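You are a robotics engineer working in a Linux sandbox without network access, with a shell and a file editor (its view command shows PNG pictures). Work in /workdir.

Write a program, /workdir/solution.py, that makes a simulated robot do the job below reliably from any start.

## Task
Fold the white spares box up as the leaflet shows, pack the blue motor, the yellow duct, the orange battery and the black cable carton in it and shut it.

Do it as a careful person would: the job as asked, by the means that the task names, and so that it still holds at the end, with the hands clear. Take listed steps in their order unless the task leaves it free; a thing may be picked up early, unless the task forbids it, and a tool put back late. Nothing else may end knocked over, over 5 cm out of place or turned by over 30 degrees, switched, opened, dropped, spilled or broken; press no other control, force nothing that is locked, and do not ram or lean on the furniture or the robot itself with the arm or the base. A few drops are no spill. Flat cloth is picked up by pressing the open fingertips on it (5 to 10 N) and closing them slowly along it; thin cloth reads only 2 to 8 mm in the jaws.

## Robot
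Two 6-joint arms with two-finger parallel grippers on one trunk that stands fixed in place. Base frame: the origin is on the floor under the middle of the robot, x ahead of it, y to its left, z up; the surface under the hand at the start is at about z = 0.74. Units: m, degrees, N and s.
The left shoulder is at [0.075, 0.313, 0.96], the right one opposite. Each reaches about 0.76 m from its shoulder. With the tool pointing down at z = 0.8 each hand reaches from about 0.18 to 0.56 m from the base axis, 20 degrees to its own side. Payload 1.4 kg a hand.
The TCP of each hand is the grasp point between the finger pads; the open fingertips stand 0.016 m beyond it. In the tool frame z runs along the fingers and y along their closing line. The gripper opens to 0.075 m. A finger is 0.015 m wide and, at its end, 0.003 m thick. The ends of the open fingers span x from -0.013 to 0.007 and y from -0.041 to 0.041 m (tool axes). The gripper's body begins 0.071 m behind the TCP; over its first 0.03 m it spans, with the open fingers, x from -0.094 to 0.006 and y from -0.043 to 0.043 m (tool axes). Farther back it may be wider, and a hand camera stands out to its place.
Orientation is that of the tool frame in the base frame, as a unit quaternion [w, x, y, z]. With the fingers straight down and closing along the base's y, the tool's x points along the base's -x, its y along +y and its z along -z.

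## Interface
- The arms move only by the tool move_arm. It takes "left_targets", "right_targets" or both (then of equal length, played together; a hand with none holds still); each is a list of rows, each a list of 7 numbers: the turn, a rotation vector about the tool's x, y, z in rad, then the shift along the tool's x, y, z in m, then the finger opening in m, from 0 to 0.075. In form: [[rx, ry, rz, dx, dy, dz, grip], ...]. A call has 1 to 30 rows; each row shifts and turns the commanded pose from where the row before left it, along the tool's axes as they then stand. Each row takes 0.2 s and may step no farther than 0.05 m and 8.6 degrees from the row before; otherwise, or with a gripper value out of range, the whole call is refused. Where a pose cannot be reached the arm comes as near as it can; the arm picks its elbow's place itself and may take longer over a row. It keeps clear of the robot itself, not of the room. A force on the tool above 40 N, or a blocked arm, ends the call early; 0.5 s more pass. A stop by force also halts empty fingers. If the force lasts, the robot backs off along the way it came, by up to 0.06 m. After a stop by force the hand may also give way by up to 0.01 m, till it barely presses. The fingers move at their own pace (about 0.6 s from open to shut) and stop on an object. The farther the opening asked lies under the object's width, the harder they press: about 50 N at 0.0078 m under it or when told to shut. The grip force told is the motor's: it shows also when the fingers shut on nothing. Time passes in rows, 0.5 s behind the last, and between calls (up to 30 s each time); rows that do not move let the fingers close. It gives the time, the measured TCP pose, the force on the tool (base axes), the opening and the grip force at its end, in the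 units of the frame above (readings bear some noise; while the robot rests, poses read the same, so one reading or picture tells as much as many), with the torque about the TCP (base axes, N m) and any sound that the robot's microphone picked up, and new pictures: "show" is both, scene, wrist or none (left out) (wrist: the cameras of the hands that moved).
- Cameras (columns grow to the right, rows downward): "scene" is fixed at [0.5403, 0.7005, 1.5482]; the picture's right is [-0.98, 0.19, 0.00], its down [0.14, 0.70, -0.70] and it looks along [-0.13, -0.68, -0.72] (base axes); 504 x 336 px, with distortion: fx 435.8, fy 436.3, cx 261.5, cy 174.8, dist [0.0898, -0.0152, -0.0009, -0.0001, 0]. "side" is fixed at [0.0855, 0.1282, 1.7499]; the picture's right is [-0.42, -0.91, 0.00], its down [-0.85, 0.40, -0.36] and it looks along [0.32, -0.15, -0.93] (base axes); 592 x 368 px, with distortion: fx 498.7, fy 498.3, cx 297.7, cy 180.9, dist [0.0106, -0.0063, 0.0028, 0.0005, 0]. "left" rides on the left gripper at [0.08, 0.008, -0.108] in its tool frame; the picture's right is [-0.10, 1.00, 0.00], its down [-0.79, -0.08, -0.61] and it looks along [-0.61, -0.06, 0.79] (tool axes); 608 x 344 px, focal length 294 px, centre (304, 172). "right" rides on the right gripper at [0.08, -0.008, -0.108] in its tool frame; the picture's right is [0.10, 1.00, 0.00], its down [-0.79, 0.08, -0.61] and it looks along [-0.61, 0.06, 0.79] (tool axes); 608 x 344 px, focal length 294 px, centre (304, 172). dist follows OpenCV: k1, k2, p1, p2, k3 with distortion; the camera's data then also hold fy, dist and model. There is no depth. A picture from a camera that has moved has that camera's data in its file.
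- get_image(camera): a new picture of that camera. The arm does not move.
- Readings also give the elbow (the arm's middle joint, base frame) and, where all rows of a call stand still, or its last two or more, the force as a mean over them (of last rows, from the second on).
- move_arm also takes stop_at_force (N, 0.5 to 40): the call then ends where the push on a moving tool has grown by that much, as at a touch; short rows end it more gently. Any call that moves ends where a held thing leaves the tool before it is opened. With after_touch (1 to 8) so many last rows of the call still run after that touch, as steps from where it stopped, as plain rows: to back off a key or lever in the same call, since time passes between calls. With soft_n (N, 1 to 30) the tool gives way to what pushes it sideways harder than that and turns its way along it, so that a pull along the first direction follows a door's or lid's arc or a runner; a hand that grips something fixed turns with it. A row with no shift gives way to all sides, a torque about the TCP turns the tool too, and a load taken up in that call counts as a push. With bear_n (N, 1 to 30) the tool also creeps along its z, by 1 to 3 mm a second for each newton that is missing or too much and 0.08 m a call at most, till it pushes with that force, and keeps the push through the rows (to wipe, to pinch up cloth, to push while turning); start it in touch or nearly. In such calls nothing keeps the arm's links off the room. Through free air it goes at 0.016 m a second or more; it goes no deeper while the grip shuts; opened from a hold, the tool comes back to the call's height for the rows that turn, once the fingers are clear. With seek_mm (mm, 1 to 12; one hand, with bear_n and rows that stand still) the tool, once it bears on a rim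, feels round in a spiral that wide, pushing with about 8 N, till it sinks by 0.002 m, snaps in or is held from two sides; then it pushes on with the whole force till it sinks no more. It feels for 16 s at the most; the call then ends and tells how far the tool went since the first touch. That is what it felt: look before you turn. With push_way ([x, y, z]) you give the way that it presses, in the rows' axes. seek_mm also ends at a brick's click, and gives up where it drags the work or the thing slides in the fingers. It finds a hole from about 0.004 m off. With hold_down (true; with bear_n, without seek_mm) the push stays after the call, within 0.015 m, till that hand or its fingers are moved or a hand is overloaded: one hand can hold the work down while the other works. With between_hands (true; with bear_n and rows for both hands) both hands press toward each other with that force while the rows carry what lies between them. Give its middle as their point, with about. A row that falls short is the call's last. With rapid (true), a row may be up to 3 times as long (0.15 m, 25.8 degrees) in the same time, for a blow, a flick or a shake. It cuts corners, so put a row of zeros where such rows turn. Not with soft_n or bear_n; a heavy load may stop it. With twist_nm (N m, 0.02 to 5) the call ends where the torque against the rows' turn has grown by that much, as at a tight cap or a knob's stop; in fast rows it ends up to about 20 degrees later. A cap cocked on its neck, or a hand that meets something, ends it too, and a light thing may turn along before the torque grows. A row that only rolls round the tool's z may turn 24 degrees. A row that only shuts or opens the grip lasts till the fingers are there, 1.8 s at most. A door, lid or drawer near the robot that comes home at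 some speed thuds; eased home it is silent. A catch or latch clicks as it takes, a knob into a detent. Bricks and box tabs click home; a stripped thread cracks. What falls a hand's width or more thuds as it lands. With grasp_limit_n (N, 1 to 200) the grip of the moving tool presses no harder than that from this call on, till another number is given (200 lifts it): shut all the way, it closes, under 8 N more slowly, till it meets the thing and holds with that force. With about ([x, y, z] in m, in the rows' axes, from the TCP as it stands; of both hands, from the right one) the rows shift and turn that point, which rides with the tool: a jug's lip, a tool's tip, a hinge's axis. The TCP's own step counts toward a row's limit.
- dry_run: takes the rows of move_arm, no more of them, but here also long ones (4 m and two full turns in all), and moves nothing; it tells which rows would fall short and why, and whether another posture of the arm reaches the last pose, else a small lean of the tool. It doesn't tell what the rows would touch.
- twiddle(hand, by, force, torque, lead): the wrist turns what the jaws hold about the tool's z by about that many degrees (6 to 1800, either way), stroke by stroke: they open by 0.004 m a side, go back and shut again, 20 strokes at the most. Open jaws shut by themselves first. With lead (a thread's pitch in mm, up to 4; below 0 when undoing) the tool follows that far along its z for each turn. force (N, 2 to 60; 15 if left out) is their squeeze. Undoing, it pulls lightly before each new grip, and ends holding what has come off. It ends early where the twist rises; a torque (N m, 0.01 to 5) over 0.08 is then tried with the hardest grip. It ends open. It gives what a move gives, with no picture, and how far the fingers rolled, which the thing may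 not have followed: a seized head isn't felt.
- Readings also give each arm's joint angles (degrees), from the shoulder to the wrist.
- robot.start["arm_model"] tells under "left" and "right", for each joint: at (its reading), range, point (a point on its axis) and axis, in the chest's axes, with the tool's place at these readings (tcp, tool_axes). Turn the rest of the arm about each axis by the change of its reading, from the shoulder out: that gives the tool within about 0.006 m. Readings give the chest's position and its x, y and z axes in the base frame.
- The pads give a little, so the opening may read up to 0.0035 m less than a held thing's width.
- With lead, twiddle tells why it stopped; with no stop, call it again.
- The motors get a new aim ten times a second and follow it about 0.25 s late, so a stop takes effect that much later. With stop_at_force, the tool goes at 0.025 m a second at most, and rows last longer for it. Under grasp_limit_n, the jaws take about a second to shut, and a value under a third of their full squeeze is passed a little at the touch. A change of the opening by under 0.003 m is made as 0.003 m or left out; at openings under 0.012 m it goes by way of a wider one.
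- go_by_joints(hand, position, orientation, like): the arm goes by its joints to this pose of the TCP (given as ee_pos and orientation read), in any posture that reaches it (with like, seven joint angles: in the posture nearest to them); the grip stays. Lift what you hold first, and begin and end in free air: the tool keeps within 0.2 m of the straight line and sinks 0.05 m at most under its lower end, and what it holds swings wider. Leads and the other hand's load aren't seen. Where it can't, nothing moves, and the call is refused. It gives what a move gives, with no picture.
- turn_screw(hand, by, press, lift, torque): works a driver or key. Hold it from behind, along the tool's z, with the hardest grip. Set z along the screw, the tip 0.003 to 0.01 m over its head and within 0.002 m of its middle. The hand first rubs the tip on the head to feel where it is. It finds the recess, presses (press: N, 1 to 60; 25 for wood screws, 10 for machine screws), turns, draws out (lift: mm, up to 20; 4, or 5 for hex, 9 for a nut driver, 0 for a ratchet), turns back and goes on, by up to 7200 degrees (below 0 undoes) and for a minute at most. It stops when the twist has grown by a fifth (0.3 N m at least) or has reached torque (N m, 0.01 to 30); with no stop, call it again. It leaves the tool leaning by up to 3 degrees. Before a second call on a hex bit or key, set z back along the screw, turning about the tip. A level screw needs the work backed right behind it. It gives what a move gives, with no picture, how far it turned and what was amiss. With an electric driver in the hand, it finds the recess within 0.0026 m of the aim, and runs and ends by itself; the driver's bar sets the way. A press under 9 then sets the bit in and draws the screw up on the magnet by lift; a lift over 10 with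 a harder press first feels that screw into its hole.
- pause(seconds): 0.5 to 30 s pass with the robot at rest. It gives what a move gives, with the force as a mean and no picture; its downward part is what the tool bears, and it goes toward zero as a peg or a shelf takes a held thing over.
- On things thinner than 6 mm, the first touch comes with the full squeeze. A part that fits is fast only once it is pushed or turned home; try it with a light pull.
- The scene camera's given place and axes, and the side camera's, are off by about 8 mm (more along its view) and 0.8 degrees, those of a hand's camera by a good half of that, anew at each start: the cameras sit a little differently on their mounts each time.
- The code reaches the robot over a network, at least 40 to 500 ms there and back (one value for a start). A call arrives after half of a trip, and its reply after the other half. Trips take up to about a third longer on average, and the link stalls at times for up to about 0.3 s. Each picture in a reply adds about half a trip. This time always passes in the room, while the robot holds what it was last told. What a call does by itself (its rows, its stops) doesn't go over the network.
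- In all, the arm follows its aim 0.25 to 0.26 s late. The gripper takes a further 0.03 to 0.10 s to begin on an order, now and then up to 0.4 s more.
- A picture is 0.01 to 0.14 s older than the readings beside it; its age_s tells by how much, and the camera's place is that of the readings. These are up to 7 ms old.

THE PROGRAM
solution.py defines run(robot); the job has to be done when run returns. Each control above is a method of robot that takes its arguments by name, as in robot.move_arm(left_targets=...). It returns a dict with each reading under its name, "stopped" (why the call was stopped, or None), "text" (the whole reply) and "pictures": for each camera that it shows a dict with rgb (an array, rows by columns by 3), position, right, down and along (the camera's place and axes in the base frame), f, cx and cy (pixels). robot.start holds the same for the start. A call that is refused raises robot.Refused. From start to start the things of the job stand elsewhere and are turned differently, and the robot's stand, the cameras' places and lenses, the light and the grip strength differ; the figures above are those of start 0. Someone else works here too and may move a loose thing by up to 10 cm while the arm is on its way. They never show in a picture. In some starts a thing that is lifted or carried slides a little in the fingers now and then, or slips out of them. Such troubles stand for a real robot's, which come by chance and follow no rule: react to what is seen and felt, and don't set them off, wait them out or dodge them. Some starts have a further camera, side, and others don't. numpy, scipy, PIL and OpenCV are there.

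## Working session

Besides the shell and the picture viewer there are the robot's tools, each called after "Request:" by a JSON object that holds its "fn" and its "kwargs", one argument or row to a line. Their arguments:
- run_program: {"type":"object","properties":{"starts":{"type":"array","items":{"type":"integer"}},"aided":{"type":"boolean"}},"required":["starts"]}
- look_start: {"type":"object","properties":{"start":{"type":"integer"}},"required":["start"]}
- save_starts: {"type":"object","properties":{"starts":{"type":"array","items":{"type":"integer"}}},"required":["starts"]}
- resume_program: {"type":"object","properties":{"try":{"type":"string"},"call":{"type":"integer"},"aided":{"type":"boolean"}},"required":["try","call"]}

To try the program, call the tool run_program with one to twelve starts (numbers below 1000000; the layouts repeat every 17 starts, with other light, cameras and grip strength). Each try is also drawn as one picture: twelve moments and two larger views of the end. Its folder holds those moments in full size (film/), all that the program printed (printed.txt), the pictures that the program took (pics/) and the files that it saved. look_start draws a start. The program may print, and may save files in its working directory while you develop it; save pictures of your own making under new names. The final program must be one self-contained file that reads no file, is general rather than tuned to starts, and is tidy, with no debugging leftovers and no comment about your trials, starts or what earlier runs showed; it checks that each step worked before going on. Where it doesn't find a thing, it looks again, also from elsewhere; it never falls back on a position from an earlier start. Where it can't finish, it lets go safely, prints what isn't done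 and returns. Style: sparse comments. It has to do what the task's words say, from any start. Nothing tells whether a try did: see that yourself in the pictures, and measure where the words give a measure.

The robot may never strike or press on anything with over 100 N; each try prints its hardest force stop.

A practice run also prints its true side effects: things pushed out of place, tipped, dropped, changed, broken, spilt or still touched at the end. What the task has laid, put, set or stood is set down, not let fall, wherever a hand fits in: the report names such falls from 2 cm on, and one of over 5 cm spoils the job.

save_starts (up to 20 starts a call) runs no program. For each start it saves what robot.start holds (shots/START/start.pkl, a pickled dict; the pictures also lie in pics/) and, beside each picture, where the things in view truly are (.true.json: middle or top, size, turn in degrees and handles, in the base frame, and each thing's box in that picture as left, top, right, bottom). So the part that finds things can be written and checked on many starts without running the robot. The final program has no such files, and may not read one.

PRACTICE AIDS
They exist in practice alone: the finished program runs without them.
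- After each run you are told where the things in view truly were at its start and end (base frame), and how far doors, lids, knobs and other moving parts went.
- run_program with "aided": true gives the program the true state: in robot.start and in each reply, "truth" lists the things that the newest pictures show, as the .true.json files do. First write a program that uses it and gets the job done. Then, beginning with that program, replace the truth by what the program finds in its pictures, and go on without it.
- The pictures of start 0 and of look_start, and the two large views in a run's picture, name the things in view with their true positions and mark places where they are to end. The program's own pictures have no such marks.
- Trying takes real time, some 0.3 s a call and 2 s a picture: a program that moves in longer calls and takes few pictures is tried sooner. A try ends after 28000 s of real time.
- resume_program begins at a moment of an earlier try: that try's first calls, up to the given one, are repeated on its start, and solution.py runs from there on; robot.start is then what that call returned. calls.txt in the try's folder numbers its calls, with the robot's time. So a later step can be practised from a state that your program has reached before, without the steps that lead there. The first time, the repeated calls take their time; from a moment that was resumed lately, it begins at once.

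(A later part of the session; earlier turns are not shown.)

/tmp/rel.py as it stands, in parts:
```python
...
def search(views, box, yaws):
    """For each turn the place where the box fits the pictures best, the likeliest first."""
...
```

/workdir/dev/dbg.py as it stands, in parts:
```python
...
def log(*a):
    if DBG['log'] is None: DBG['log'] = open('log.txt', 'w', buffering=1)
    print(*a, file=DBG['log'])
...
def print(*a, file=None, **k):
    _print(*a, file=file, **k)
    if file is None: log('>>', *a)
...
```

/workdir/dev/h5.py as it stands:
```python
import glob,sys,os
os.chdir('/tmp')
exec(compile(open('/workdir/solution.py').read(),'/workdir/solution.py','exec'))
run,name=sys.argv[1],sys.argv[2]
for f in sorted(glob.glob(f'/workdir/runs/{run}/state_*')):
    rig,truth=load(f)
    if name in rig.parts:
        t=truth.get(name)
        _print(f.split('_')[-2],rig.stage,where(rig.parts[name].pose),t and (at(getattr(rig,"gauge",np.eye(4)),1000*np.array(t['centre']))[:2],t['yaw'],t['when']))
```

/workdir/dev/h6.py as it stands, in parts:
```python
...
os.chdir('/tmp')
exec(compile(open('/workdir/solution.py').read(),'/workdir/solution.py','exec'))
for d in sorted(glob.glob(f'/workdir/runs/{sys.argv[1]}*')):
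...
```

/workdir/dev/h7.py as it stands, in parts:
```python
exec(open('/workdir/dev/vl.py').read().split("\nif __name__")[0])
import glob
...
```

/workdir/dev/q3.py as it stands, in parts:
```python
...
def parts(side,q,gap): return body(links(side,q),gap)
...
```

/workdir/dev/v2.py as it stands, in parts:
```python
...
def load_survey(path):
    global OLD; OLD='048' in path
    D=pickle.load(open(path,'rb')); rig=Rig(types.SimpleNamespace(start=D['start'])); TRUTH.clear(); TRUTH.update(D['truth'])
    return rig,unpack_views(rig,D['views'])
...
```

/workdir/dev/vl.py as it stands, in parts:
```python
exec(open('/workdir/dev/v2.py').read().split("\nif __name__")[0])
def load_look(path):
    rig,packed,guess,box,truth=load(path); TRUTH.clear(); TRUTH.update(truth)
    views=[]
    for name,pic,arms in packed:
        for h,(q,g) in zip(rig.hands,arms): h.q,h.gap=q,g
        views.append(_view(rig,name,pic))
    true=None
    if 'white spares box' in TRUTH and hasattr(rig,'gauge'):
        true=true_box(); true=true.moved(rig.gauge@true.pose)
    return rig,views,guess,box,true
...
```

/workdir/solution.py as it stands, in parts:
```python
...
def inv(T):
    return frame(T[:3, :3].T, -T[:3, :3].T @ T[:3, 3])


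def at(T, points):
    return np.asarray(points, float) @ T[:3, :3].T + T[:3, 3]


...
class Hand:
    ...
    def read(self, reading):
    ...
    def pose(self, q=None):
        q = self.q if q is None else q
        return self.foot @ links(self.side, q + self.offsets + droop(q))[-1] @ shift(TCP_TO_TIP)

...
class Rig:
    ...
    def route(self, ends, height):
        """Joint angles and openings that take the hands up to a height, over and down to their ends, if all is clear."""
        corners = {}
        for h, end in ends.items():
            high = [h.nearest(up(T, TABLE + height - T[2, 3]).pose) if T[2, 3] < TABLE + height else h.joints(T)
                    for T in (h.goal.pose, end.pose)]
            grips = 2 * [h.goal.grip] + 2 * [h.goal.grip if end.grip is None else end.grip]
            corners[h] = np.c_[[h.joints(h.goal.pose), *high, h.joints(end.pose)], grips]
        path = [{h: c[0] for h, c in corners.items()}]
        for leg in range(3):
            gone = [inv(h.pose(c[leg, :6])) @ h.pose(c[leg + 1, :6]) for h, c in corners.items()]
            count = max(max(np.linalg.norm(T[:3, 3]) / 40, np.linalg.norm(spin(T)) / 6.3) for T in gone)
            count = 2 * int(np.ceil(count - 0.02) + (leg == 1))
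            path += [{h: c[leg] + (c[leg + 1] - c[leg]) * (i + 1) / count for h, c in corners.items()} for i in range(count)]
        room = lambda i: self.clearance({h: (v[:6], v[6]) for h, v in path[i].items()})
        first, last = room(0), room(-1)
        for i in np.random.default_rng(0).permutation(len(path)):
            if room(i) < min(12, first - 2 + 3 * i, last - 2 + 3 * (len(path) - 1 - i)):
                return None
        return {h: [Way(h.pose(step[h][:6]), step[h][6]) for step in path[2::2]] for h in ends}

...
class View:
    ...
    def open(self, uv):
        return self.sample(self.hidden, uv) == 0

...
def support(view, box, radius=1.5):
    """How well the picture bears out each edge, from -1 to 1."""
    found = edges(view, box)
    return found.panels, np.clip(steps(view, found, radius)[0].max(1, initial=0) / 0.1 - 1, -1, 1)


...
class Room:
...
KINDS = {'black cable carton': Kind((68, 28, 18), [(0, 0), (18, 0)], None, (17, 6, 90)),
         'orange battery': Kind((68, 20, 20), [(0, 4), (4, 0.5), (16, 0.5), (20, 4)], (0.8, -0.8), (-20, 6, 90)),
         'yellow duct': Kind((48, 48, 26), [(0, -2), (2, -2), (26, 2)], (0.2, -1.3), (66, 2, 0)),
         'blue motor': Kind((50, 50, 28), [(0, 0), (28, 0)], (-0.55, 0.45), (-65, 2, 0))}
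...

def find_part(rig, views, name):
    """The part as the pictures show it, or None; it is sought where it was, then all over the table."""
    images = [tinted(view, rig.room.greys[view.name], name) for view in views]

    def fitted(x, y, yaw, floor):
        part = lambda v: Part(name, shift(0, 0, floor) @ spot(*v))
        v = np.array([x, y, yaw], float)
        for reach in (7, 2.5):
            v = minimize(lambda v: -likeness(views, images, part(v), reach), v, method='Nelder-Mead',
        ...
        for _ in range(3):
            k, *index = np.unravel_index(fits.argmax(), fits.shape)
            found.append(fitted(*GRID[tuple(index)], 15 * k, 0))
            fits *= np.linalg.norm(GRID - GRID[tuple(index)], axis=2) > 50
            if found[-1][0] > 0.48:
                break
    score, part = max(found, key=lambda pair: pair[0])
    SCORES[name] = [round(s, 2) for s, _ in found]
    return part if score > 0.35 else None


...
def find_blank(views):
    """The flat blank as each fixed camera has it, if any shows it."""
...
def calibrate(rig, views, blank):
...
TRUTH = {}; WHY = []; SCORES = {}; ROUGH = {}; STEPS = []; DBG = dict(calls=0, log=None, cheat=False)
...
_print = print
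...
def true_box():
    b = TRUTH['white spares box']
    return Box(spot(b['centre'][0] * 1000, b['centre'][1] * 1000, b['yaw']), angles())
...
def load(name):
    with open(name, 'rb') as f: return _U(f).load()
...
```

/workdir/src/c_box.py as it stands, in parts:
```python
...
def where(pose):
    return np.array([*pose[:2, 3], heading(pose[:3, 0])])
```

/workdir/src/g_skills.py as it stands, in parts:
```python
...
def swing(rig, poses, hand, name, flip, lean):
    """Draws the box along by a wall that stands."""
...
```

```bash
cd /workdir; export OMP_NUM_THREADS=1 OPENBLAS_NUM_THREADS=1; cat > dev/h8.py <<'E'
exec(open('/workdir/dev/vl.py').read().split("\nif __name__")[0])
from multiprocessing import Pool
import inspect
src=open('/workdir/solution.py').read()
a=src.index('def find_part'); b=src.index('\n\n\n',a)
exec(src[a:b].replace('def find_part','def all_parts').replace('range(3)','range(5)').replace('> 0.48','> 9').replace('return part if score > 0.35 else None','return found'))
def one(job):
    path,drop=job
    rig,views=load_survey(path)
    if drop:
        if drop not in rig.eyes: return ''
        del rig.eyes[drop]; views=[v for v in views if v.name!=drop]
    if 'white spares box' not in TRUTH: return ''
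    blank=find_blank([v for v in views if not v.hand][:len(rig.eyes)])
    if not blank: return path+' NO BLANK'
    calibrate(rig,views,blank); rig.room=Room(views,rig.box); g=rig.box.pose@inv(true_box().pose)
    out=f'{path[5:17]} {drop:5}'
    for name in reversed(KINDS):
        f=all_parts(rig,views,name); t=at(g,1000*np.array(TRUTH[name]['centre']))[:2] if name in TRUTH else None
        ok=[t is not None and np.hypot(*(p.pose[:2,3]-t))<12 for s,p in f]
        good=max([s for (s,p),k in zip(f,ok) if k],default=0); bad=max([(s,p.pose[:2,3].round()) for (s,p),k in zip(f,ok) if not k and (t is None or np.hypot(*(p.pose[:2,3]-t))>50)],default=(0,0),key=lambda v:v[0])
        out+=f' | {name.split()[-1]} {good:.2f}@{ok.index(True) if any(ok) else -1} {bad[0]:.2f}'+(str(bad[1]) if bad[0]>0.25 else '')
        rig.parts[name]=max(f,key=lambda v:v[0])[1]
    return out
paths=sorted(p for g in sys.argv[1:] for p in glob.glob(g))
with Pool(2) as P:
    for r in P.imap(one,[(p,d) for p in paths for d in ('','side')]):
        if r: _print(r,flush=True)
E
timeout 570 python3 dev/h8.py 'runs/080_*/survey.pkl' 'runs/076_*/survey.pkl' | cut -c1-190
```

```text
076_start51/       | motor 0.57@0 0.04 | duct 0.71@0 0.00 | battery 0.67@0 0.05 | carton 0.58@0 0.05
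076_start51/ side  | motor 0.65@0 0.00 | duct 0.76@0 0.00 | battery 0.67@0 0.05 | carton 0.55@0 0.13
076_start52/       | motor 0.57@0 0.00 | duct 0.68@0 0.01 | battery 0.73@0 0.05 | carton 0.55@0 0.05
076_start52/ side  | motor 0.60@0 0.00 | duct 0.70@0 0.00 | battery 0.73@0 0.06 | carton 0.57@0 0.17
076_start54/       | motor 0.45@0 0.00 | duct 0.59@0 0.00 | battery 0.79@0 0.04 | carton 0.62@0 0.04
076_start54/ side  | motor 0.49@0 0.00 | duct 0.66@0 0.00 | battery 0.82@0 0.06 | carton 0.60@0 0.05
076_start55/       | motor 0.55@0 0.00 | duct 0.70@0 0.01 | battery 0.76@0 0.04 | carton 0.63@0 0.07
076_start55/ side  | motor 0.56@0 0.00 | duct 0.73@0 0.00 | battery 0.74@0 0.04 | carton 0.58@0 0.14
076_start57/       | motor 0.58@0 0.00 | duct 0.72@0 0.01 | battery 0.76@0 0.04 | carton 0.66@0 0.16
076_start57/ side  | motor 0.62@0 0.00 | duct 0.75@0 0.01 | battery 0.79@0 0.04 | carton 0.64@0 0.18
076_start60/       | motor 0.50@0 0.02 | duct 0.55@0 0.03 | battery 0.69@0 0.04 | carton 0.66@0 0.05
076_start60/ side  | motor 0.51@0 0.00 | duct 0.57@0 0.01 | battery 0.66@0 0.08 | carton 0.64@0 0.10
076_start61/       | motor 0.65@0 0.00 | duct 0.65@0 0.00 | battery 0.75@0 0.04 | carton 0.57@0 0.20
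runs/076_start61/survey.pkl NO BLANK
076_start62/       | motor 0.57@0 0.00 | duct 0.70@0 0.01 | battery 0.60@0 0.07 | carton 0.51@0 0.16
076_start62/ side  | motor 0.60@0 0.03 | duct 0.71@0 0.01 | battery 0.57@0 0.04 | carton 0.51@0 0.17
076_start63/       | motor 0.58@0 0.00 | duct 0.74@0 0.00 | battery 0.79@0 0.07 | carton 0.49@0 0.08
076_start63/ side  | motor 0.62@0 0.03 | duct 0.76@0 0.01 | battery 0.81@0 0.10 | carton 0.47@0 0.08
076_start64/       | motor 0.49@0 0.00 | duct 0.66@0 0.01 | battery 0.79@0 0.05 | carton 0.57@0 0.15
076_start64/ side  | motor 0.50@0 0.00 | duct 0.68@0 0.02 | battery 0.81@0 0.09 | carton 0.58@0 0.06
076_start65/       | motor 0.62@0 0.00 | duct 0.59@0 0.01 | battery 0.78@0 0.12 | carton 0.63@0 0.06
076_start65/ side  | motor 0.62@0 0.00 | duct 0.60@0 0.03 | battery 0.80@0 0.12 | carton 0.63@0 0.07
076_start67/       | motor 0.51@0 0.00 | duct 0.56@0 0.00 | battery 0.77@0 0.04 | carton 0.66@0 0.10
076_start67/ side  | motor 0.53@0 0.00 | duct 0.56@0 0.03 | battery 0.77@0 0.04 | carton 0.65@0 0.07
080_start69/       | motor 0.52@0 0.02 | duct 0.68@0 0.01 | battery 0.75@0 0.04 | carton 0.52@0 0.07
080_start69/ side  | motor 0.59@0 0.03 | duct 0.71@0 0.03 | battery 0.74@0 0.05 | carton 0.55@0 0.08
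080_start70/       | motor 0.57@0 0.00 | duct 0.65@0 0.00 | battery 0.72@0 0.03 | carton 0.37@0 0.22
080_start70/ side  | motor 0.59@0 0.00 | duct 0.71@0 0.00 | battery 0.72@0 0.07 | carton 0.47@0 0.10
080_start71/       | motor 0.65@0 0.00 | duct 0.66@0 0.00 | battery 0.79@0 0.04 | carton 0.65@0 0.04
080_start71/ side  | motor 0.68@0 0.00 | duct 0.69@0 0.01 | battery 0.78@0 0.06 | carton 0.64@0 0.11
080_start73/       | motor 0.61@0 0.00 | duct 0.71@0 0.00 | battery 0.66@0 0.05 | carton 0.64@0 0.04
runs/080_start73/survey.pkl NO BLANK
080_start74/       | motor 0.60@0 0.00 | duct 0.74@0 0.00 | battery 0.75@0 0.03 | carton 0.72@0 0.17
080_start74/ side  | motor 0.63@0 0.00 | duct 0.81@0 0.01 | battery 0.78@0 0.03 | carton 0.72@0 0.09
080_start75/       | motor 0.56@0 0.02 | duct 0.69@0 0.01 | battery 0.54@0 0.04 | carton 0.42@0 0.18
080_start75/ side  | motor 0.62@0 0.00 | duct 0.73@0 0.01 | battery 0.49@0 0.06 | carton 0.47@0 0.22
080_start76/       | motor 0.49@0 0.00 | duct 0.58@0 0.00 | battery 0.70@0 0.05 | carton 0.56@0 0.05
080_start76/ side  | motor 0.00@-1 0.00 | duct 0.59@0 0.00 | battery 0.70@0 0.02 | carton 0.51@0 0.09
080_start77/       | motor 0.54@0 0.02 | duct 0.54@0 0.02 | battery 0.63@0 0.04 | carton 0.56@0 0.04
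080_start77/ side  | motor 0.64@0 0.00 | duct 0.59@0 0.01 | battery 0.69@0 0.07 | carton 0.66@0 0.11
080_start78/       | motor 0.66@0 0.00 | duct 0.60@0 0.01 | battery 0.75@0 0.04 | carton 0.55@0 0.23
080_start78/ side  | motor 0.67@0 0.00 | duct 0.62@0 0.01 | battery 0.77@0 0.05 | carton 0.54@0 0.22
080_start79/       | motor 0.59@0 0.00 | duct 0.76@0 0.01 | battery 0.66@0 0.06 | carton 0.55@0 0.07
080_start79/ side  | motor 0.61@0 0.00 | duct 0.79@0 0.00 | battery 0.64@0 0.08 | carton 0.51@0 0.11
080_start83/       | motor 0.55@0 0.00 | duct 0.70@0 0.00 | battery 0.72@0 0.07 | carton 0.62@0 0.09
080_start83/ side  | motor 0.63@0 0.00 | duct 0.76@0 0.01 | battery 0.72@0 0.08 | carton 0.59@0 0.18
080_start84/       | motor 0.55@0 0.00 | duct 0.47@0 0.01 | battery 0.73@0 0.05 | carton 0.67@0 0.06
080_start84/ side  | motor 0.57@0 0.00 | duct 0.46@0 0.04 | battery 0.74@0 0.06 | carton 0.66@0 0.07
```

```bash
cd /workdir; for d in runs/0[5-9]*_start*; do if [ -f $d/pics/000_scene.png ] && [ ! -f $d/pics/000_side.png ]; then echo -n "$d "; fi; done; echo; ls -d shots/* | wc -l; for d in shots/*; do ls $d/pics | grep -q side || echo -n "$d "; done; grep -n "def search" -A32 src/d_eye.py
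```

```text
17
141:def search(views, box, yaws):
142-    """For each turn the place where the box fits the pictures best, the likeliest first."""
143-    maps, rough = [], []
144-    for view in views:
145-        white = view.from_above(CARD).min(2)
146-        table, card = np.nanpercentile(white[30:140, 80:240], [35, 93])
147-        maps.append(np.float32(np.nan_to_num(np.clip(4 * (white - table) / (card - table + 1) - 1.6, -1, 1))))
148-    for yaw in yaws:
149-        turned, score = box.moved(spot(*box.pose[:2, 3], yaw)), 0
150-        for view, white in zip(views, maps):
151-            rim, eye, shape = turned.rim(), view.eye[:3, 3], np.zeros((161, 161), np.float32)
152-            rim = eye + (rim - eye) * (eye[2] - TABLE - CARD) / (eye[2] - rim[:, 2:])
153-            for k in range(len(NAMES)):
154-                corners = (rim[RIM_PANEL == k, :2] - box.pose[:2, 3])[:, ::-1] / CELL + 80
155-                cv2.fillConvexPoly(shape, cv2.convexHull(np.int32(corners.round())), 1)
156-            halo = cv2.dilate(shape, np.ones((9, 9))) - shape
157-            score = score + cv2.filter2D(white, -1, shape / shape.sum() - halo / halo.sum(), borderType=cv2.BORDER_CONSTANT)
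158-        score = np.where((np.abs(GRID - (400, 0)) < (230, 280)).all(2), score, -9)
159-        rough.append((score.max(), *GRID.reshape(-1, 2)[score.argmax()], yaw))
160-    return [box.moved(spot(*place)) for _, *place in sorted(rough, reverse=True)]
```

```bash
cd /workdir; python3 - <<'E'
import glob,re,numpy as np
R={}
for d in sorted(glob.glob('runs/0[78]*_start*')):
    try: L=open(d+'/log.txt').read().splitlines()
    except OSError: continue
    name=None
    for l in L:
        m=re.search(r'stage \d+ pack the (.*?) \|',l)
        if m: name=m[1]
        m=re.search(r'down \[(.*?)\] (\S+)$',l)
        if m: down=list(map(float,m[1].split()))+[float(m[2])]
        m=re.search(r'packed \[(.*?)\]',l)
        if m: R.setdefault(name,[]).append((d[5:],list(map(float,m[1].split())),down))
        if 'slipped' in l or 'under the' in l or 'not in the box' in l or ('left the tool' in l and name): print(d,l[:150])
np.set_printoptions(precision=1,suppress=True)
for n,v in R.items():
    a=np.array([[abs(x[1][0]),x[1][1],(x[1][2])%180,*x[2]] for x in v]); m=np.median(a,0); print(n,len(a),m,a.std(0))
    for x,r in zip(v,a):
        if np.hypot(*(r-m)[:2])>6 or abs(r[5]-m[5])>3.5: print('    ',x)
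E
```

```text
runs/075_start42   ! stopped 909.1 stopped in row 8 (right hand): the held thing left the tool; the commanded pose is now the measured one
runs/075_start42 >> Trying to pack the orange battery: stopped in row 8 (right hand): the held thing left the tool; the commanded pose is now the measured one.
runs/075_start44 >> Trying to pack the orange battery: something is under the orange battery.
black cable carton 41 [18.4  4.2 90.2 -3.6 -3.1 -2.5 26.6] [1.3 2.6 0.6 1.7 1.6 1.7 0.2]
     ('072_start17', [18.4, 0.6, 91.4], [-7.0, -5.1, -6.1, 26.7])
     ('072_start22', [16.9, 3.2, 90.2], [-4.2, -0.5, 2.3, 26.2])
     ('075_start49', [16.9, 12.0, 90.3], [-1.1, 0.5, -3.0, 26.6])
orange battery 41 [18.1  6.9 90.  -3.5 -3.  -2.  19.2] [1.5 2.5 0.7 1.6 1.6 1.9 0.1]
     ('072_start17', [-17.5, 4.4, 91.1], [-7.6, -5.8, -6.5, 19.4])
     ('075_start50', [-18.1, 4.0, 90.0], [-1.9, -1.1, 2.2, 19.2])
     ('076_start63', [-17.4, 0.5, 89.5], [-3.5, -2.7, -4.6, 19.2])
yellow duct 40 [66.   0.5  5.5 -3.1  2.4 -1.9 49. ] [4.3 1.7 3.3 2.1 1.7 2.8 0.8]
     ('072_start19', [65.7, 4.3, 6.5], [0.8, 2.2, 3.2, 47.5])
     ('072_start25', [61.7, 7.3, 6.9], [5.1, 4.3, -4.0, 50.4])
     ('075_start43', [-56.9, 0.6, 12.2], [-2.0, 1.9, -2.5, 48.7])
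     ('075_start49', [57.6, 1.6, 3.9], [-4.5, 5.7, -5.6, 50.4])
     ('076_start51', [59.5, 1.8, 1.5], [-1.6, 3.5, -4.5, 50.1])
     ('076_start55', [68.4, -0.1, 5.6], [-4.2, 1.9, 2.1, 47.7])
     ('076_start60', [-57.3, 1.2, 3.1], [-4.6, 0.9, -2.0, 48.4])
     ('076_start62', [58.3, 2.3, 5.9], [-4.1, 4.6, -4.2, 50.4])
     ('076_start63', [60.0, 2.8, -0.0], [-4.0, 3.4, -4.0, 49.6])
     ('080_start71', [75.5, 2.8, 12.0], [1.8, -2.5, 11.3, 49.3])
     ('080_start74', [71.1, 1.2, 2.8], [-1.5, 2.5, 1.7, 47.4])
     ('080_start77', [-55.0, 1.7, 3.7], [-2.6, -1.1, -2.4, 48.5])
blue motor 40 [54.8  0.1 86.2 -4.5  2.5 -2.3 49. ] [ 7.4  2.1 51.6  2.6  1.2  1.8  0.3]
     ('072_start19', [-66.8, 3.5, 91.1], [1.9, 4.1, -1.6, 49.2])
     ('072_start22', [-62.6, -0.3, 7.5], [-6.6, 4.4, -4.0, 49.0])
     ('072_start23', [-51.6, 2.6, 95.9], [-0.8, 0.4, 3.3, 48.4])
     ('072_start25', [-72.9, 9.6, -8.3], [7.8, 2.3, -0.3, 48.9])
     ('075_start34', [-48.8, 2.9, 19.3], [-5.0, 3.6, -4.0, 49.2])
     ('075_start41', [-48.2, -0.8, 11.9], [-6.4, 3.4, -4.1, 49.1])
     ('075_start42', [-45.8, -1.9, 97.1], [-5.9, 3.5, -1.8, 49.3])
     ('075_start43', [75.9, -0.2, 6.3], [-3.0, 1.7, -0.5, 49.0])
     ('075_start44', [-48.8, -0.3, 7.0], [-3.8, 3.9, -0.3, 48.9])
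     ('076_start52', [-47.5, -1.1, 25.3], [-5.2, 2.5, -4.4, 48.6])
     ('076_start55', [-61.0, -2.7, 2.4], [-7.9, 3.8, -2.5, 48.5])
     ('076_start60', [63.4, -0.3, 87.0], [-4.6, 3.4, -2.3, 49.0])
     ('076_start61', [-48.1, -1.8, 10.5], [-5.2, 2.7, -3.6, 48.6])
     ('076_start63', [-61.4, 2.4, 85.9], [-4.4, 4.5, -3.6, 48.8])
     ('080_start69', [-47.9, -0.7, 7.7], [-3.4, 2.3, -3.0, 48.6])
     ('080_start71', [-63.0, 1.2, 2.2], [-6.3, 0.2, -0.9, 49.0])
     ('080_start74', [-45.8, 0.1, 10.4], [-4.5, 1.7, -3.5, 48.5])
     ('080_start75', [-45.6, -2.9, 15.0], [-4.5, 2.8, -1.1, 48.9])
     ('080_start76', [-44.7, -0.5, 91.6], [-5.9, 3.1, -0.8, 49.0])
     ('080_start77', [66.2, -0.2, -5.2], [-2.1, 0.6, -3.4, 48.8])
     ('080_start83', [-65.3, 2.3, 13.0], [-6.2, 4.7, -1.9, 48.7])
```

```bash
cd /workdir; awk '/stage 11/,/stage 12/' runs/075_start42/log.txt | cut -c1-200; awk '/stage 11/,/stage 12/' runs/075_start44/log.txt | cut -c1-200; awk '/stage 12/,/stage 14/' runs/080_start71/log.txt | cut -c1-200; export OMP_NUM_THREADS=1 OPENBLAS_NUM_THREADS=1; python3 dev/h5.py 075_start42 'orange battery' | tail -4;  python3 dev/h5.py 075_start44 'orange battery' | tail -4
```

```text
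== 888.8 stage 11 pack the orange battery | cpu 72
  888.8 pack the orange battery 1
  ! stopped 909.1 stopped in row 8 (right hand): the held thing left the tool; the commanded pose is now the measured one
>> Trying to pack the orange battery: stopped in row 8 (right hand): the held thing left the tool; the commanded pose is now the measured one.
  918.5 look [386.2  32.4 -74.9] share 0.75 off [-1.1  0.9  0.1] 
  918.5 pack the orange battery 1
>> Trying to pack the orange battery: the fingers missed the orange battery.
  940.8 look [386.2  32.5 -74.8] share 0.74 off [-1.2  0.9  0.1] 
  940.8 pack the orange battery 1
  966.0 down [-4.4  0.   0.3] 19.1
  970.0 packed [-21.    8.1  90.7]
== 970.0 stage 12 pack the yellow duct | cpu 75
== 1356.7 stage 11 pack the orange battery | cpu 118
  1356.7 pack the orange battery 1
  1390.0 down [-2.4 -1.   8.7] 18.9
  1403.9 down [-0.5 -1.4  8.3] 18.8
>> Trying to pack the orange battery: something is under the orange battery.
  1416.6 look [386.   30.5 -74.8] share 0.78 off [-1.6 -0.3  0.5] 
  1416.6 pack the orange battery 1
  1450.0 down [-2.9 -0.8  0.2] 19.1
  1454.8 packed [-20.7  11.2  91.3]
== 1454.8 stage 12 pack the yellow duct | cpu 120
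== 922.7 stage 12 pack the yellow duct | cpu 92
  922.7 pack the yellow duct 1
  946.2 down [ 1.8 -2.5 11.3] 49.3
  950.5 packed [75.5  2.8 12. ]
== 950.5 stage 13 pack the blue motor | cpu 93
  950.5 pack the blue motor 1
  972.0 down [-6.3  0.2 -0.9] 49.0
  976.7 packed [-63.    1.2   2.2]
== 976.7 stage 14 shut the lid | cpu 94
00860.2 10 [ 521.7 -239.4  112.8] (array([ 522.8, -239.8]), 112.0, 860.2)
00888.8 11 [ 521.7 -239.4  112.8] (array([ 522.8, -239.8]), 112.0, 888.8)
00918.5 11 [ 503.1 -143.5  139.4] (array([ 504.7, -142.8]), 139.0, 918.5)
00940.8 11 [ 424.3 -172.8  140.3] (array([ 424.8, -172.9]), 140.0, 940.8)
01286.5 10 [ 430.5 -346.8  113.1] (array([ 428.5, -348.2]), -67.0, 1286.5)
01317.6 10 [ 430.1 -346.1  112.7] (array([ 428.5, -348.2]), -67.0, 1317.6)
01356.7 11 [ 430.1 -346.1  112.7] (array([ 428.5, -348.2]), -67.0, 1356.7)
01416.6 11 [ 430.7 -348.8  112.6] (array([ 428.5, -350.2]), -67.0, 1416.6)
```

```bash
cd /workdir; python3 - <<'E'
import glob,re,numpy as np
R={}
for d in sorted(glob.glob('runs/076_start*')+glob.glob('runs/080_start*')):
    L=open(d+'/log.txt').read().splitlines()
    for a,b in zip(L,L[1:]):
        m=re.search(r'move to \[(.*?)\] (swing.*)',a); n=re.search(r'look \[(.*?)\]',b)
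        if m and n:
            t=np.array(m[1].split(),float); e=np.array(n[1].split(),float)-t
            R.setdefault((m[2],round(t[2]/45)*45),[]).append(e)
np.set_printoptions(precision=1,suppress=True)
for k,v in sorted(R.items()):
    v=np.array(v); print(k,len(v),np.median(v,0),1.5*np.median(np.abs(v-np.median(v,0)),0))
E
cat dev/fake.py
```

```text
('swing (left front wall 1 15)', -90) 23 [ 0.4 -0.3  0.1] [1.4 1.5 0.3]
('swing (left front wall 1 15)', 0) 61 [ 1.4 -0.2  0.1] [2.2 1.2 0.3]
('swing (left front wall 1 15)', 45) 2 [-0.5 -0.8 -0.1] [2.8 0.7 0. ]
('swing (left left side -1 15)', -90) 10 [ 1.2 -1.5  0.1] [1.  2.8 0.3]
('swing (left left side -1 15)', -45) 4 [ 7.1 -5.5 -0.2] [0.6 0.3 0.2]
('swing (left left side 1 15)', 0) 16 [ 8.  -2.2  0.4] [1.8 2.4 0.3]
('swing (left left side 1 15)', 90) 4 [-0.5  0.8  0.1] [1.4 2.4 0.4]
('swing (left left side 1 30)', 0) 1 [4.9 3.  0.2] [0. 0. 0.]
('swing (left right side -1 15)', 90) 2 [ 0.7 -1.9 -0.1] [1.4 0.8 0.2]
('swing (left right side 1 0)', 90) 1 [-25.3  10.7  68.2] [0. 0. 0.]
('swing (left right side 1 15)', -90) 1 [-0.9  2.   0.2] [0. 0. 0.]
('swing (right front wall 1 15)', 0) 24 [ 1.2 -1.2  0. ] [1.2 1.4 0.2]
('swing (right front wall 1 15)', 45) 21 [0.8 0.6 0. ] [1.4 1.1 0.3]
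('swing (right left side -1 15)', -45) 1 [ 5.1 -2.3 -0.2] [0. 0. 0.]
('swing (right left side -1 15)', 0) 3 [ 5.1 -0.3 -0.3] [2.7 2.5 0.2]
('swing (right left side 1 15)', 90) 1 [-1.   1.6  0.2] [0. 0. 0.]
('swing (right right side 1 15)', 0) 5 [-3.2  1.6 -0.1] [2.  1.2 0.4]
"""Kinematic stand-in with perfect skills. usage: fake.py [-v] starts..."""
import sys, pickle, os, json, glob, time, collections, numpy as np
from scipy.spatial.transform import Rotation as Ro
os.makedirs(f'/tmp/fake/{os.getpid()}', exist_ok=True); os.chdir(f'/tmp/fake/{os.getpid()}')
exec(compile(open('/workdir/solution.py').read(), '/workdir/solution.py', 'exec'))
class Fake:
    class Refused(Exception): pass
    def __init__(s, n):
        s.n = n; s.start = pickle.load(open(f'/workdir/shots/{n}/start.pkl', 'rb')); s.t = 0; s.calls = 0
        s.start['truth'] = [t for f in glob.glob(f'/workdir/shots/{n}/pics/*.true.json') for t in json.load(open(f))['things']]
        s.r = dict(s.start, truth=None)
    def reply(s):
        for h in s.rig.hands:
            T = links(h.side, h.aim)[-1]; x, y, z, w = Ro.from_matrix(T[:3, :3]).as_quat()
            s.r[h.name + '_ee_pos'] = T[:3, 3] / 1000; s.r[h.name + '_orientation'] = [w, x, y, z]
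        s.calls += 1
        return dict(s.r, time=round(s.t, 1), stopped=None, text='heard: click')
    def move_arm(s, **k):
        n = len(k.get('left_targets') or k.get('right_targets')); s.t += 0.2 * n + 0.8
        for side in ('left', 'right'):
            if k.get(side + '_targets'): s.r[side + '_finger_gap'] = k[side + '_targets'][-1][6] + 0.003 * bool(len(getattr(s.rig, side).load)) + 0.008 * (s.rig.stage == 5 and 'grasp_limit_n' in k and k[side + '_targets'][-1][6] == 0)
        return s.reply()
    def go_by_joints(s, **k): return s.reply()
    def pause(s, seconds): s.t += seconds + 0.3; return s.reply()
    def get_image(s, camera): s.t += 0.4; return s.reply()
init = Rig.__init__
def hook(self, robot): init(self, robot); robot.rig = self; RIG.append(self); self.heard = 'click'
Rig.__init__ = hook
_bias = Hand.bias
RIG = []
Hand.bias = lambda s, w, q: _bias(s, w, q) if RIG[-1].rehearsing else 0
Rig.expect = lambda *a: None
STICK[:] = 1e-3; BACKLASH[:] = 0
def fake_survey(rig):
    n = rig.robot.n; views = [rig.view(name, rig.robot.start['pictures'][name]) for name in rig.eyes]
    rig.box = true_box()
    rig.parts = {k: Part(k, spot(*1000 * np.array(TRUTH[k]['centre'][:2]), TRUTH[k]['yaw'])) for k in reversed(KINDS)}
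    real = [f for f in sorted(glob.glob('/workdir/runs/*_start*/state_*.pkl')) if int(f.split('_start')[1].split('/')[0]) % 17 == n]
    if real:
        r = load(real[0])[0]; rig.room = r.room; rig.room.apart = rig.room.apart + 4 * (int(real[0].split("runs/")[1][:3]) < 75)
    else:
        rig.room = Room(views, rig.box, rig.parts.values())
    rig.reply = rig.robot.reply()
JOB[0] = JOB[0]._replace(skill=fake_survey)
def look(rig):
    if not rig.rehearsing:
        rig.travel({hand: lookout(rig, hand, 0) for hand in rig.hands}); rig.pause(2.5); rig.doubt = ()
def approach(rig, ends): rig.travel(ends)
def latch(rig, hand): rig.box, rig.doubt = rig.box.bent(ROLLED), ()
def sight(rig, hand, name):
    rig.pause(2); return rig.parts[name]
def save(*a): pass
verbose = '-v' in sys.argv

_let_go = let_go
def let_go(rig):
    _let_go(rig)
    if COUNT['troubles'] > 2: raise SystemExit
def log(*a):
    s = ' '.join(map(str, a))
    if verbose and any(w in s for w in ('move to', 'awkward', 'parked', '>>', 'near/right')) or verbose and any(st.what in s and '==' not in s for st in JOB): _print(s)
    if 'move to' in s: COUNT['moves'] += 1
    if 'parked' in s: COUNT['parks'] += 1
    if '>> Trying' in s: COUNT['troubles'] += 1; verbose or _print('    ', s)
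    if '>> Trying' in s and verbose: _print('     ', collections.Counter(WHY[-300:]).most_common(4))
    if '>> Not done' in s: COUNT[s[13:40]] += 1
print = lambda *a: log('>>', *a)
if __name__ == '__main__':
    for n in [a for a in sys.argv[1:] if a != '-v']:
        COUNT = collections.Counter(); TRUTH.clear(); DBG['stage'] = 0; t0 = time.time()
        f = Fake(int(n)); run(f); _print(n, 'time', round(f.t), 'calls', f.calls, 'cpu', round(time.time() - t0), dict(COUNT), flush=True)
```

```bash
cd /workdir; export OMP_NUM_THREADS=1 OPENBLAS_NUM_THREADS=1; cat > dev/h9.py <<'E'
import glob,sys,os
os.chdir('/tmp')
exec(compile(open('/workdir/solution.py').read(),'/workdir/solution.py','exec'))
for d in sorted(glob.glob(f'/workdir/runs/{sys.argv[1]}*')):
    for f in sorted(glob.glob(d+'/state_*'))[::-1]:
        rig,truth=load(f)
        if rig.stage==13 and len(rig.packed)==4 or rig.stage<13:
            TRUTH.update(truth); T=inv(true_box().pose)
            _print(d[-8:],*[f"{n.split()[-1]} {where(p)[:2]} {at(T,1000*np.array(truth[n]['centre']))} {truth[n]['tilt']}|" for n,p in rig.packed.items()]); break
E
python3 dev/h9.py 080; python3 dev/h9.py 076; sed -n 1,60p src/c_box.py
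```

```text
_start69 carton [19.2  5.2] [21.2  5.7 12. ] 0| battery [-19.7   9.5] [-17.8   6.8  13. ] 0|
_start70 carton [17.9  1.9] [17.5  3.9 12. ] 0| battery [-20.2   5.5] [-20.1   6.1  13. ] 0|
_start71 carton [18.6  3.4] [19.3  6.2 12. ] 0| battery [-20.3   7.3] [-17.8   6.8  13. ] 0|
_start73 carton [19.4  6.2] [17.8  4.6 12. ] 0| battery [-16.3  10.6] [-18.6   4.   13. ] 0|
_start74 carton [18.8  7.7] [18.6  7.5 12. ] 0| battery [-20.3  11. ] [-21.    6.7  13. ] 0|
_start75 carton [18.   4.2] [19.7  4.  12. ] 0| battery [-16.3   3.4] [-16.7  -0.7  13. ] 0|
_start76 carton [18.4  5.4] [18.   5.5 12. ] 0| battery [-21.8   5.8] [-21.3   1.6  13. ] 0|
_start77 carton [20.   3.1] [20.7  3.8 12. ] 0| battery [-16.5   8.5] [-15.2   5.1  13. ] 0|
_start78 carton [16.6  6.2] [18.6  7.5 12. ] 0| battery [-18.    9.3] [-17.8   6.8  13. ] 0|
_start79 carton [16.8  7.3] [18.8  8.4 12. ] 0| battery [-18.5  10.2] [-16.6   7.6  13. ] 0|
_start83 carton [16.8  2.8] [20.2  6.  12. ] 0| battery [-16.4   3.3] [-14.3   0.7  13. ] 0|
_start84 carton [18.2  5.3] [18.3  6.5 12. ] 0| battery [-19.3   9.6] [-18.8   7.1  13. ] 0|
_start51 carton [17.6  1.5] [17.3  2.6 12. ] 0| battery [-17.9  11. ] [-18.5   8.1  13. ] 0|
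_start52 carton [19.   5.7] [18.3  6.5 12. ] 0| battery [-16.9   7.7] [-17.1   5.6  13. ] 0|
_start54 carton [19.  -0.4] [18.5  3.3 12. ] 0| battery [-18.2  11.3] [-20.5   8.6  13. ] 0|
_start55 carton [16.4  2.1] [18.5  3.3 12. ] 0| battery [-16.7   5. ] [-16.9   2.5  13. ] 0|
_start57 carton [17.3  8.7] [16.7  9.2 12. ] 0| battery [-20.7   5.4] [-18.7   3.6  13. ] 0|
_start60 carton [20.1  8.4] [20.5 -4.5 12. ] 0| battery [-17.7   3.6] [-17.2   1.5  13. ] 0|
_start61 carton [17.1  6.1] [17.1  5.8 12. ] 0| battery [-17.8   8.8] [-17.4   4.7  13. ] 0|
_start62 carton [17.5  6.3] [20.8  7.9 12. ] 0| battery [-18.    7.7] [-15.2   5.1  13. ] 0|
_start63 carton [20.9  5.6] [20.3  5.6 12. ] 0| battery [-17.4   0.5] [-18.   -1.1  13. ] 0|
_start64 carton [18.9  7.6] [16.6  8.  12. ] 0| battery [-17.9  11.1] [-18.5   8.1  13. ] 0|
_start65 carton [16.7  2.1] [18.2  2.4 12. ] 0| battery [-17.7   6.9] [-16.7   3.4  13. ] 0|
_start67

# ---- the box: x runs along the front wall, y toward the lid, z up from the table ----

CARD = 3.0
Panel = namedtuple('Panel', 'parent hinge out outline')


def whole(half):
    return half + [(-x, y) for x, y in half[::-1]]


def sided(name, parent, hinge, out, outline):
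    return {word + name: Panel(parent.format(word), (s * hinge[0], hinge[1]), (s * out[0], out[1]),
                               [(s * x, y) for x, y in outline][::s]) for word, s in (('left ', -1), ('right ', 1))}


PANELS = {
    'base': Panel(None, (0, 0), (0, 0), whole([(101.5, -59.2), (101.5, 59.1)])),
    **sided('side', 'base', (101.5, 0), (1, 0), [(101.5, -56), (143, -56), (143, 56), (101.5, 56)]),
    **sided('front ear', '{}side', (122, -56), (0, -1), [(104.5, -56), (104.5, -109), (131, -109), (141, -90), (141, -56)]),
    **sided('back ear', '{}side', (122, 56), (0, 1), [(141, 56), (141, 83), (130.5, 103), (105, 103), (105, 56)]),
    'front wall': Panel('base', (0, -59.2), (0, -1), whole([(103, -100.1), (103, -59.2)])),
    'wall top': Panel('front wall', (0, -100.1), (0, -1), whole([(98, -106.9), (98.5, -100.1)])),
    'inner wall': Panel('wall top', (0, -106.9), (0, -1),
                        whole([(38.5, -146), (40.5, -149.5), (71, -149.5), (73, -146), (96, -146), (98, -106.9)])),
    'back wall': Panel('base', (0, 59.1), (0, 1), whole([(102, 59.1), (102, 100.2)])),
    'lid': Panel('back wall', (0, 100.2), (0, 1), whole([(97, 100.2), (97, 208.3)])),
    **sided('wing', 'lid', (97, 154), (1, 0), [(97, 106.5), (103, 108), (110, 112.5), (119.5, 123), (130, 142), (130, 188), (97, 202)]),
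    'flap': Panel('lid', (0, 208.3), (0, 1), whole([(91.5, 208.3), (80, 240.5)])),
}


NAMES = list(PANELS)
SIDES, WINGS = ['left side', 'right side'], ['left wing', 'right wing']
FRONT_EARS, BACK_EARS = ['left front ear', 'right front ear'], ['left back ear', 'right back ear']
FRONT, TOP = ['front wall', 'wall top', 'inner wall'], ['back wall', 'lid', 'flap']


def flat_map():
    """Which panel lies at each half millimetre of the flat blank."""
    cells = np.full((1000, 1000), -1, np.int16)
    for k, panel in enumerate(PANELS.values()):
        cv2.fillPoly(cells, [np.int32(np.round(2 * np.array(panel.outline) + 500))], k)
    return cells


FLAT = flat_map()


def panel_at(points):
    cells = np.clip(np.nan_to_num(2 * points[..., :2] + 500.5), 0, 999).astype(int)
    return FLAT[cells[..., 1], cells[..., 0]]


def rims():
    """Points round every panel, with their panel and their outward normal."""
    rows = []
    for k, panel in enumerate(PANELS.values()):
        corners = np.c_[panel.outline, np.zeros(len(panel.outline))]
        sense = np.sign(np.cross(corners, np.roll(corners, -1, 0))[:, 2].sum())
```

```bash
cd /workdir; export OMP_NUM_THREADS=1 OPENBLAS_NUM_THREADS=1; sed -i "s/state_\*'))\[::-1\]/state_*'))/; s/if rig.stage==13 and len(rig.packed)==4 or rig.stage<13:/if len(rig.packed)==4:/; s/for n,p in rig.packed.items()\]/for n,p in list(rig.packed.items())[1:]]/" dev/h9.py; python3 dev/h9.py 080; python3 dev/h9.py 076
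```

```text
_start69 battery [-19.7   9.5] [-17.8   6.8  13. ] 0| duct [66.   0.2] [64.5  1.3 16. ] 0| motor [-47.9  -0.7] [-60.9   0.8  17. ] 0|
_start70 battery [-20.2   5.5] [-20.1   6.1  13. ] 0| duct [65.2 -0. ] [63.5  2.7 16. ] 0| motor [-55.7   0.8] [-58.5   1.2  17. ] 0|
_start71 battery [-20.3   7.3] [-17.8   6.8  13. ] 0| duct [75.5  2.8] [74.1  6.  16. ] 0| motor [-63.    1.2] [-60.6   1.7  17. ] 0|
_start73 battery [-16.3  10.6] [-18.6   4.   13. ] 0| duct [68.9 -0.5] [65.5  1.1 16. ] 0| motor [-56.7   0.5] [-59.4   2.5  17. ] 0|
_start74 battery [-20.3  11. ] [-21.    6.7  13. ] 0| duct [71.1  1.2] [69.4  0.  16. ] 0| motor [-45.8   0.1] [-57.5  -2.2  17. ] 0|
_start75 battery [-16.3   3.4] [-16.7  -0.7  13. ] 0| duct [66.8  2.3] [64.3  0.4 16. ] 0| motor [-45.6  -2.9] [-59.7  -2.6  17. ] 0|
_start76 battery [-21.8   5.8] [-21.3   1.6  13. ] 0| duct [67.   0.5] [64.5  1.3 16. ] 0| motor [-44.7  -0.5] [-56.   -0.5  17. ] 0|
_start77 battery [-16.5   8.5] [-15.2   5.1  13. ] 0| duct [-55.    1.7] [-56.5   1.7  16. ] 0| motor [66.2 -0.2] [65.5  1.1 17. ] 0|
_start78 battery [-18.    9.3] [-17.8   6.8  13. ] 0| duct [63.8  1.3] [62.6  1.9 16. ] 0| motor [-51.4   1.3] [-60.6   1.7  17. ] 0|
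_start79 battery [-18.5  10.2] [-16.6   7.6  13. ] 0| duct [67.9  0.5] [65.8  2.  16. ] 0| motor [-57.4  -0.5] [-60.9   0.8  17. ] 0|
_start83 battery [-16.4   3.3] [-14.3   0.7  13. ] 0| duct [61.4  2.5] [63.1  3.8 16. ] 0| motor [-65.3   2.3] [-63.    4.5  17. ] 0|
_start84 battery [-19.3   9.6] [-18.8   7.1  13. ] 0| duct [66.4  0.9] [62.9  2.8 16. ] 0| motor [-58.8   0.4] [-60.6   1.7  17. ] 0|
_start51 battery [-17.9  11. ] [-18.5   8.1  13. ] 0| duct [59.5  1.8] [59.3  4.8 16. ] 0| motor [-54.6   1.2] [-64.7   1.8  17. ] 0|
_start52 battery [-16.9   7.7] [-17.1   5.6  13. ] 0| duct [65.9 -0.4] [64.5  1.3 16. ] 0| motor [-47.5  -1.1] [-58.7   1.2  17. ] 0|
_start54 battery [-18.2  11.3] [-20.5   8.6  13. ] 0| duct [67.2 -1.4] [63.6  1.6 16. ] 0| motor [-52.5   2.9] [-62.3   3.2  17. ] 0|
_start55 battery [-16.7   5. ] [-16.9   2.5  13. ] 0| duct [68.4 -0.1] [66.2 -0.1 16. ] 0| motor [-61.   -2.7] [-61.4  -1.2  17. ] 0|
_start57 battery [-20.7   5.4] [-18.7   3.6  13. ] 0| duct [67.2 -1.3] [66.  0. 16.] 0| motor [-52.9  -0. ] [-54.3   1.2  17. ] 0|
_start60 battery [-17.7   3.6] [-17.2   1.5  13. ] 0| duct [-57.3   1.2] [-58.7   1.2  16. ] 0| motor [63.4 -0.3] [60.2  0.4 17. ] 0|
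_start61 battery [-17.8   8.8] [-17.4   4.7  13. ] 0| duct [71.1 -1.7] [68.2 -0.7 16. ] 0| motor [-48.1  -1.8] [-60.4  -1.4  17. ] 0|
_start62 battery [-18.    7.7] [-15.2   5.1  13. ] 0| duct [58.3  2.3] [59.7  2.6 16. ] 0| motor [-53.6   0.6] [-62.5   2.3  17. ] 0|
_start63 battery [-17.4   0.5] [-18.   -1.1  13. ] 0| duct [60.   2.8] [59.5  0.6 16. ] 0| motor [-61.4   2.4] [-62.8   2.4  17. ] 0|
_start64 battery [-17.9  11.1] [-18.5   8.1  13. ] 0| duct [66.7  0.1] [64.8  2.3 16. ] 0| motor [-57.9   0.5] [-59.6   1.5  17. ] 0|
_start65 battery [-17.7   6.9] [-16.7   3.4  13. ] 0| duct [66.9  1.1] [65.5  1.1 16. ] 0| motor [-55.   -1.2] [-57.3  -1.2  17. ] 0|
```

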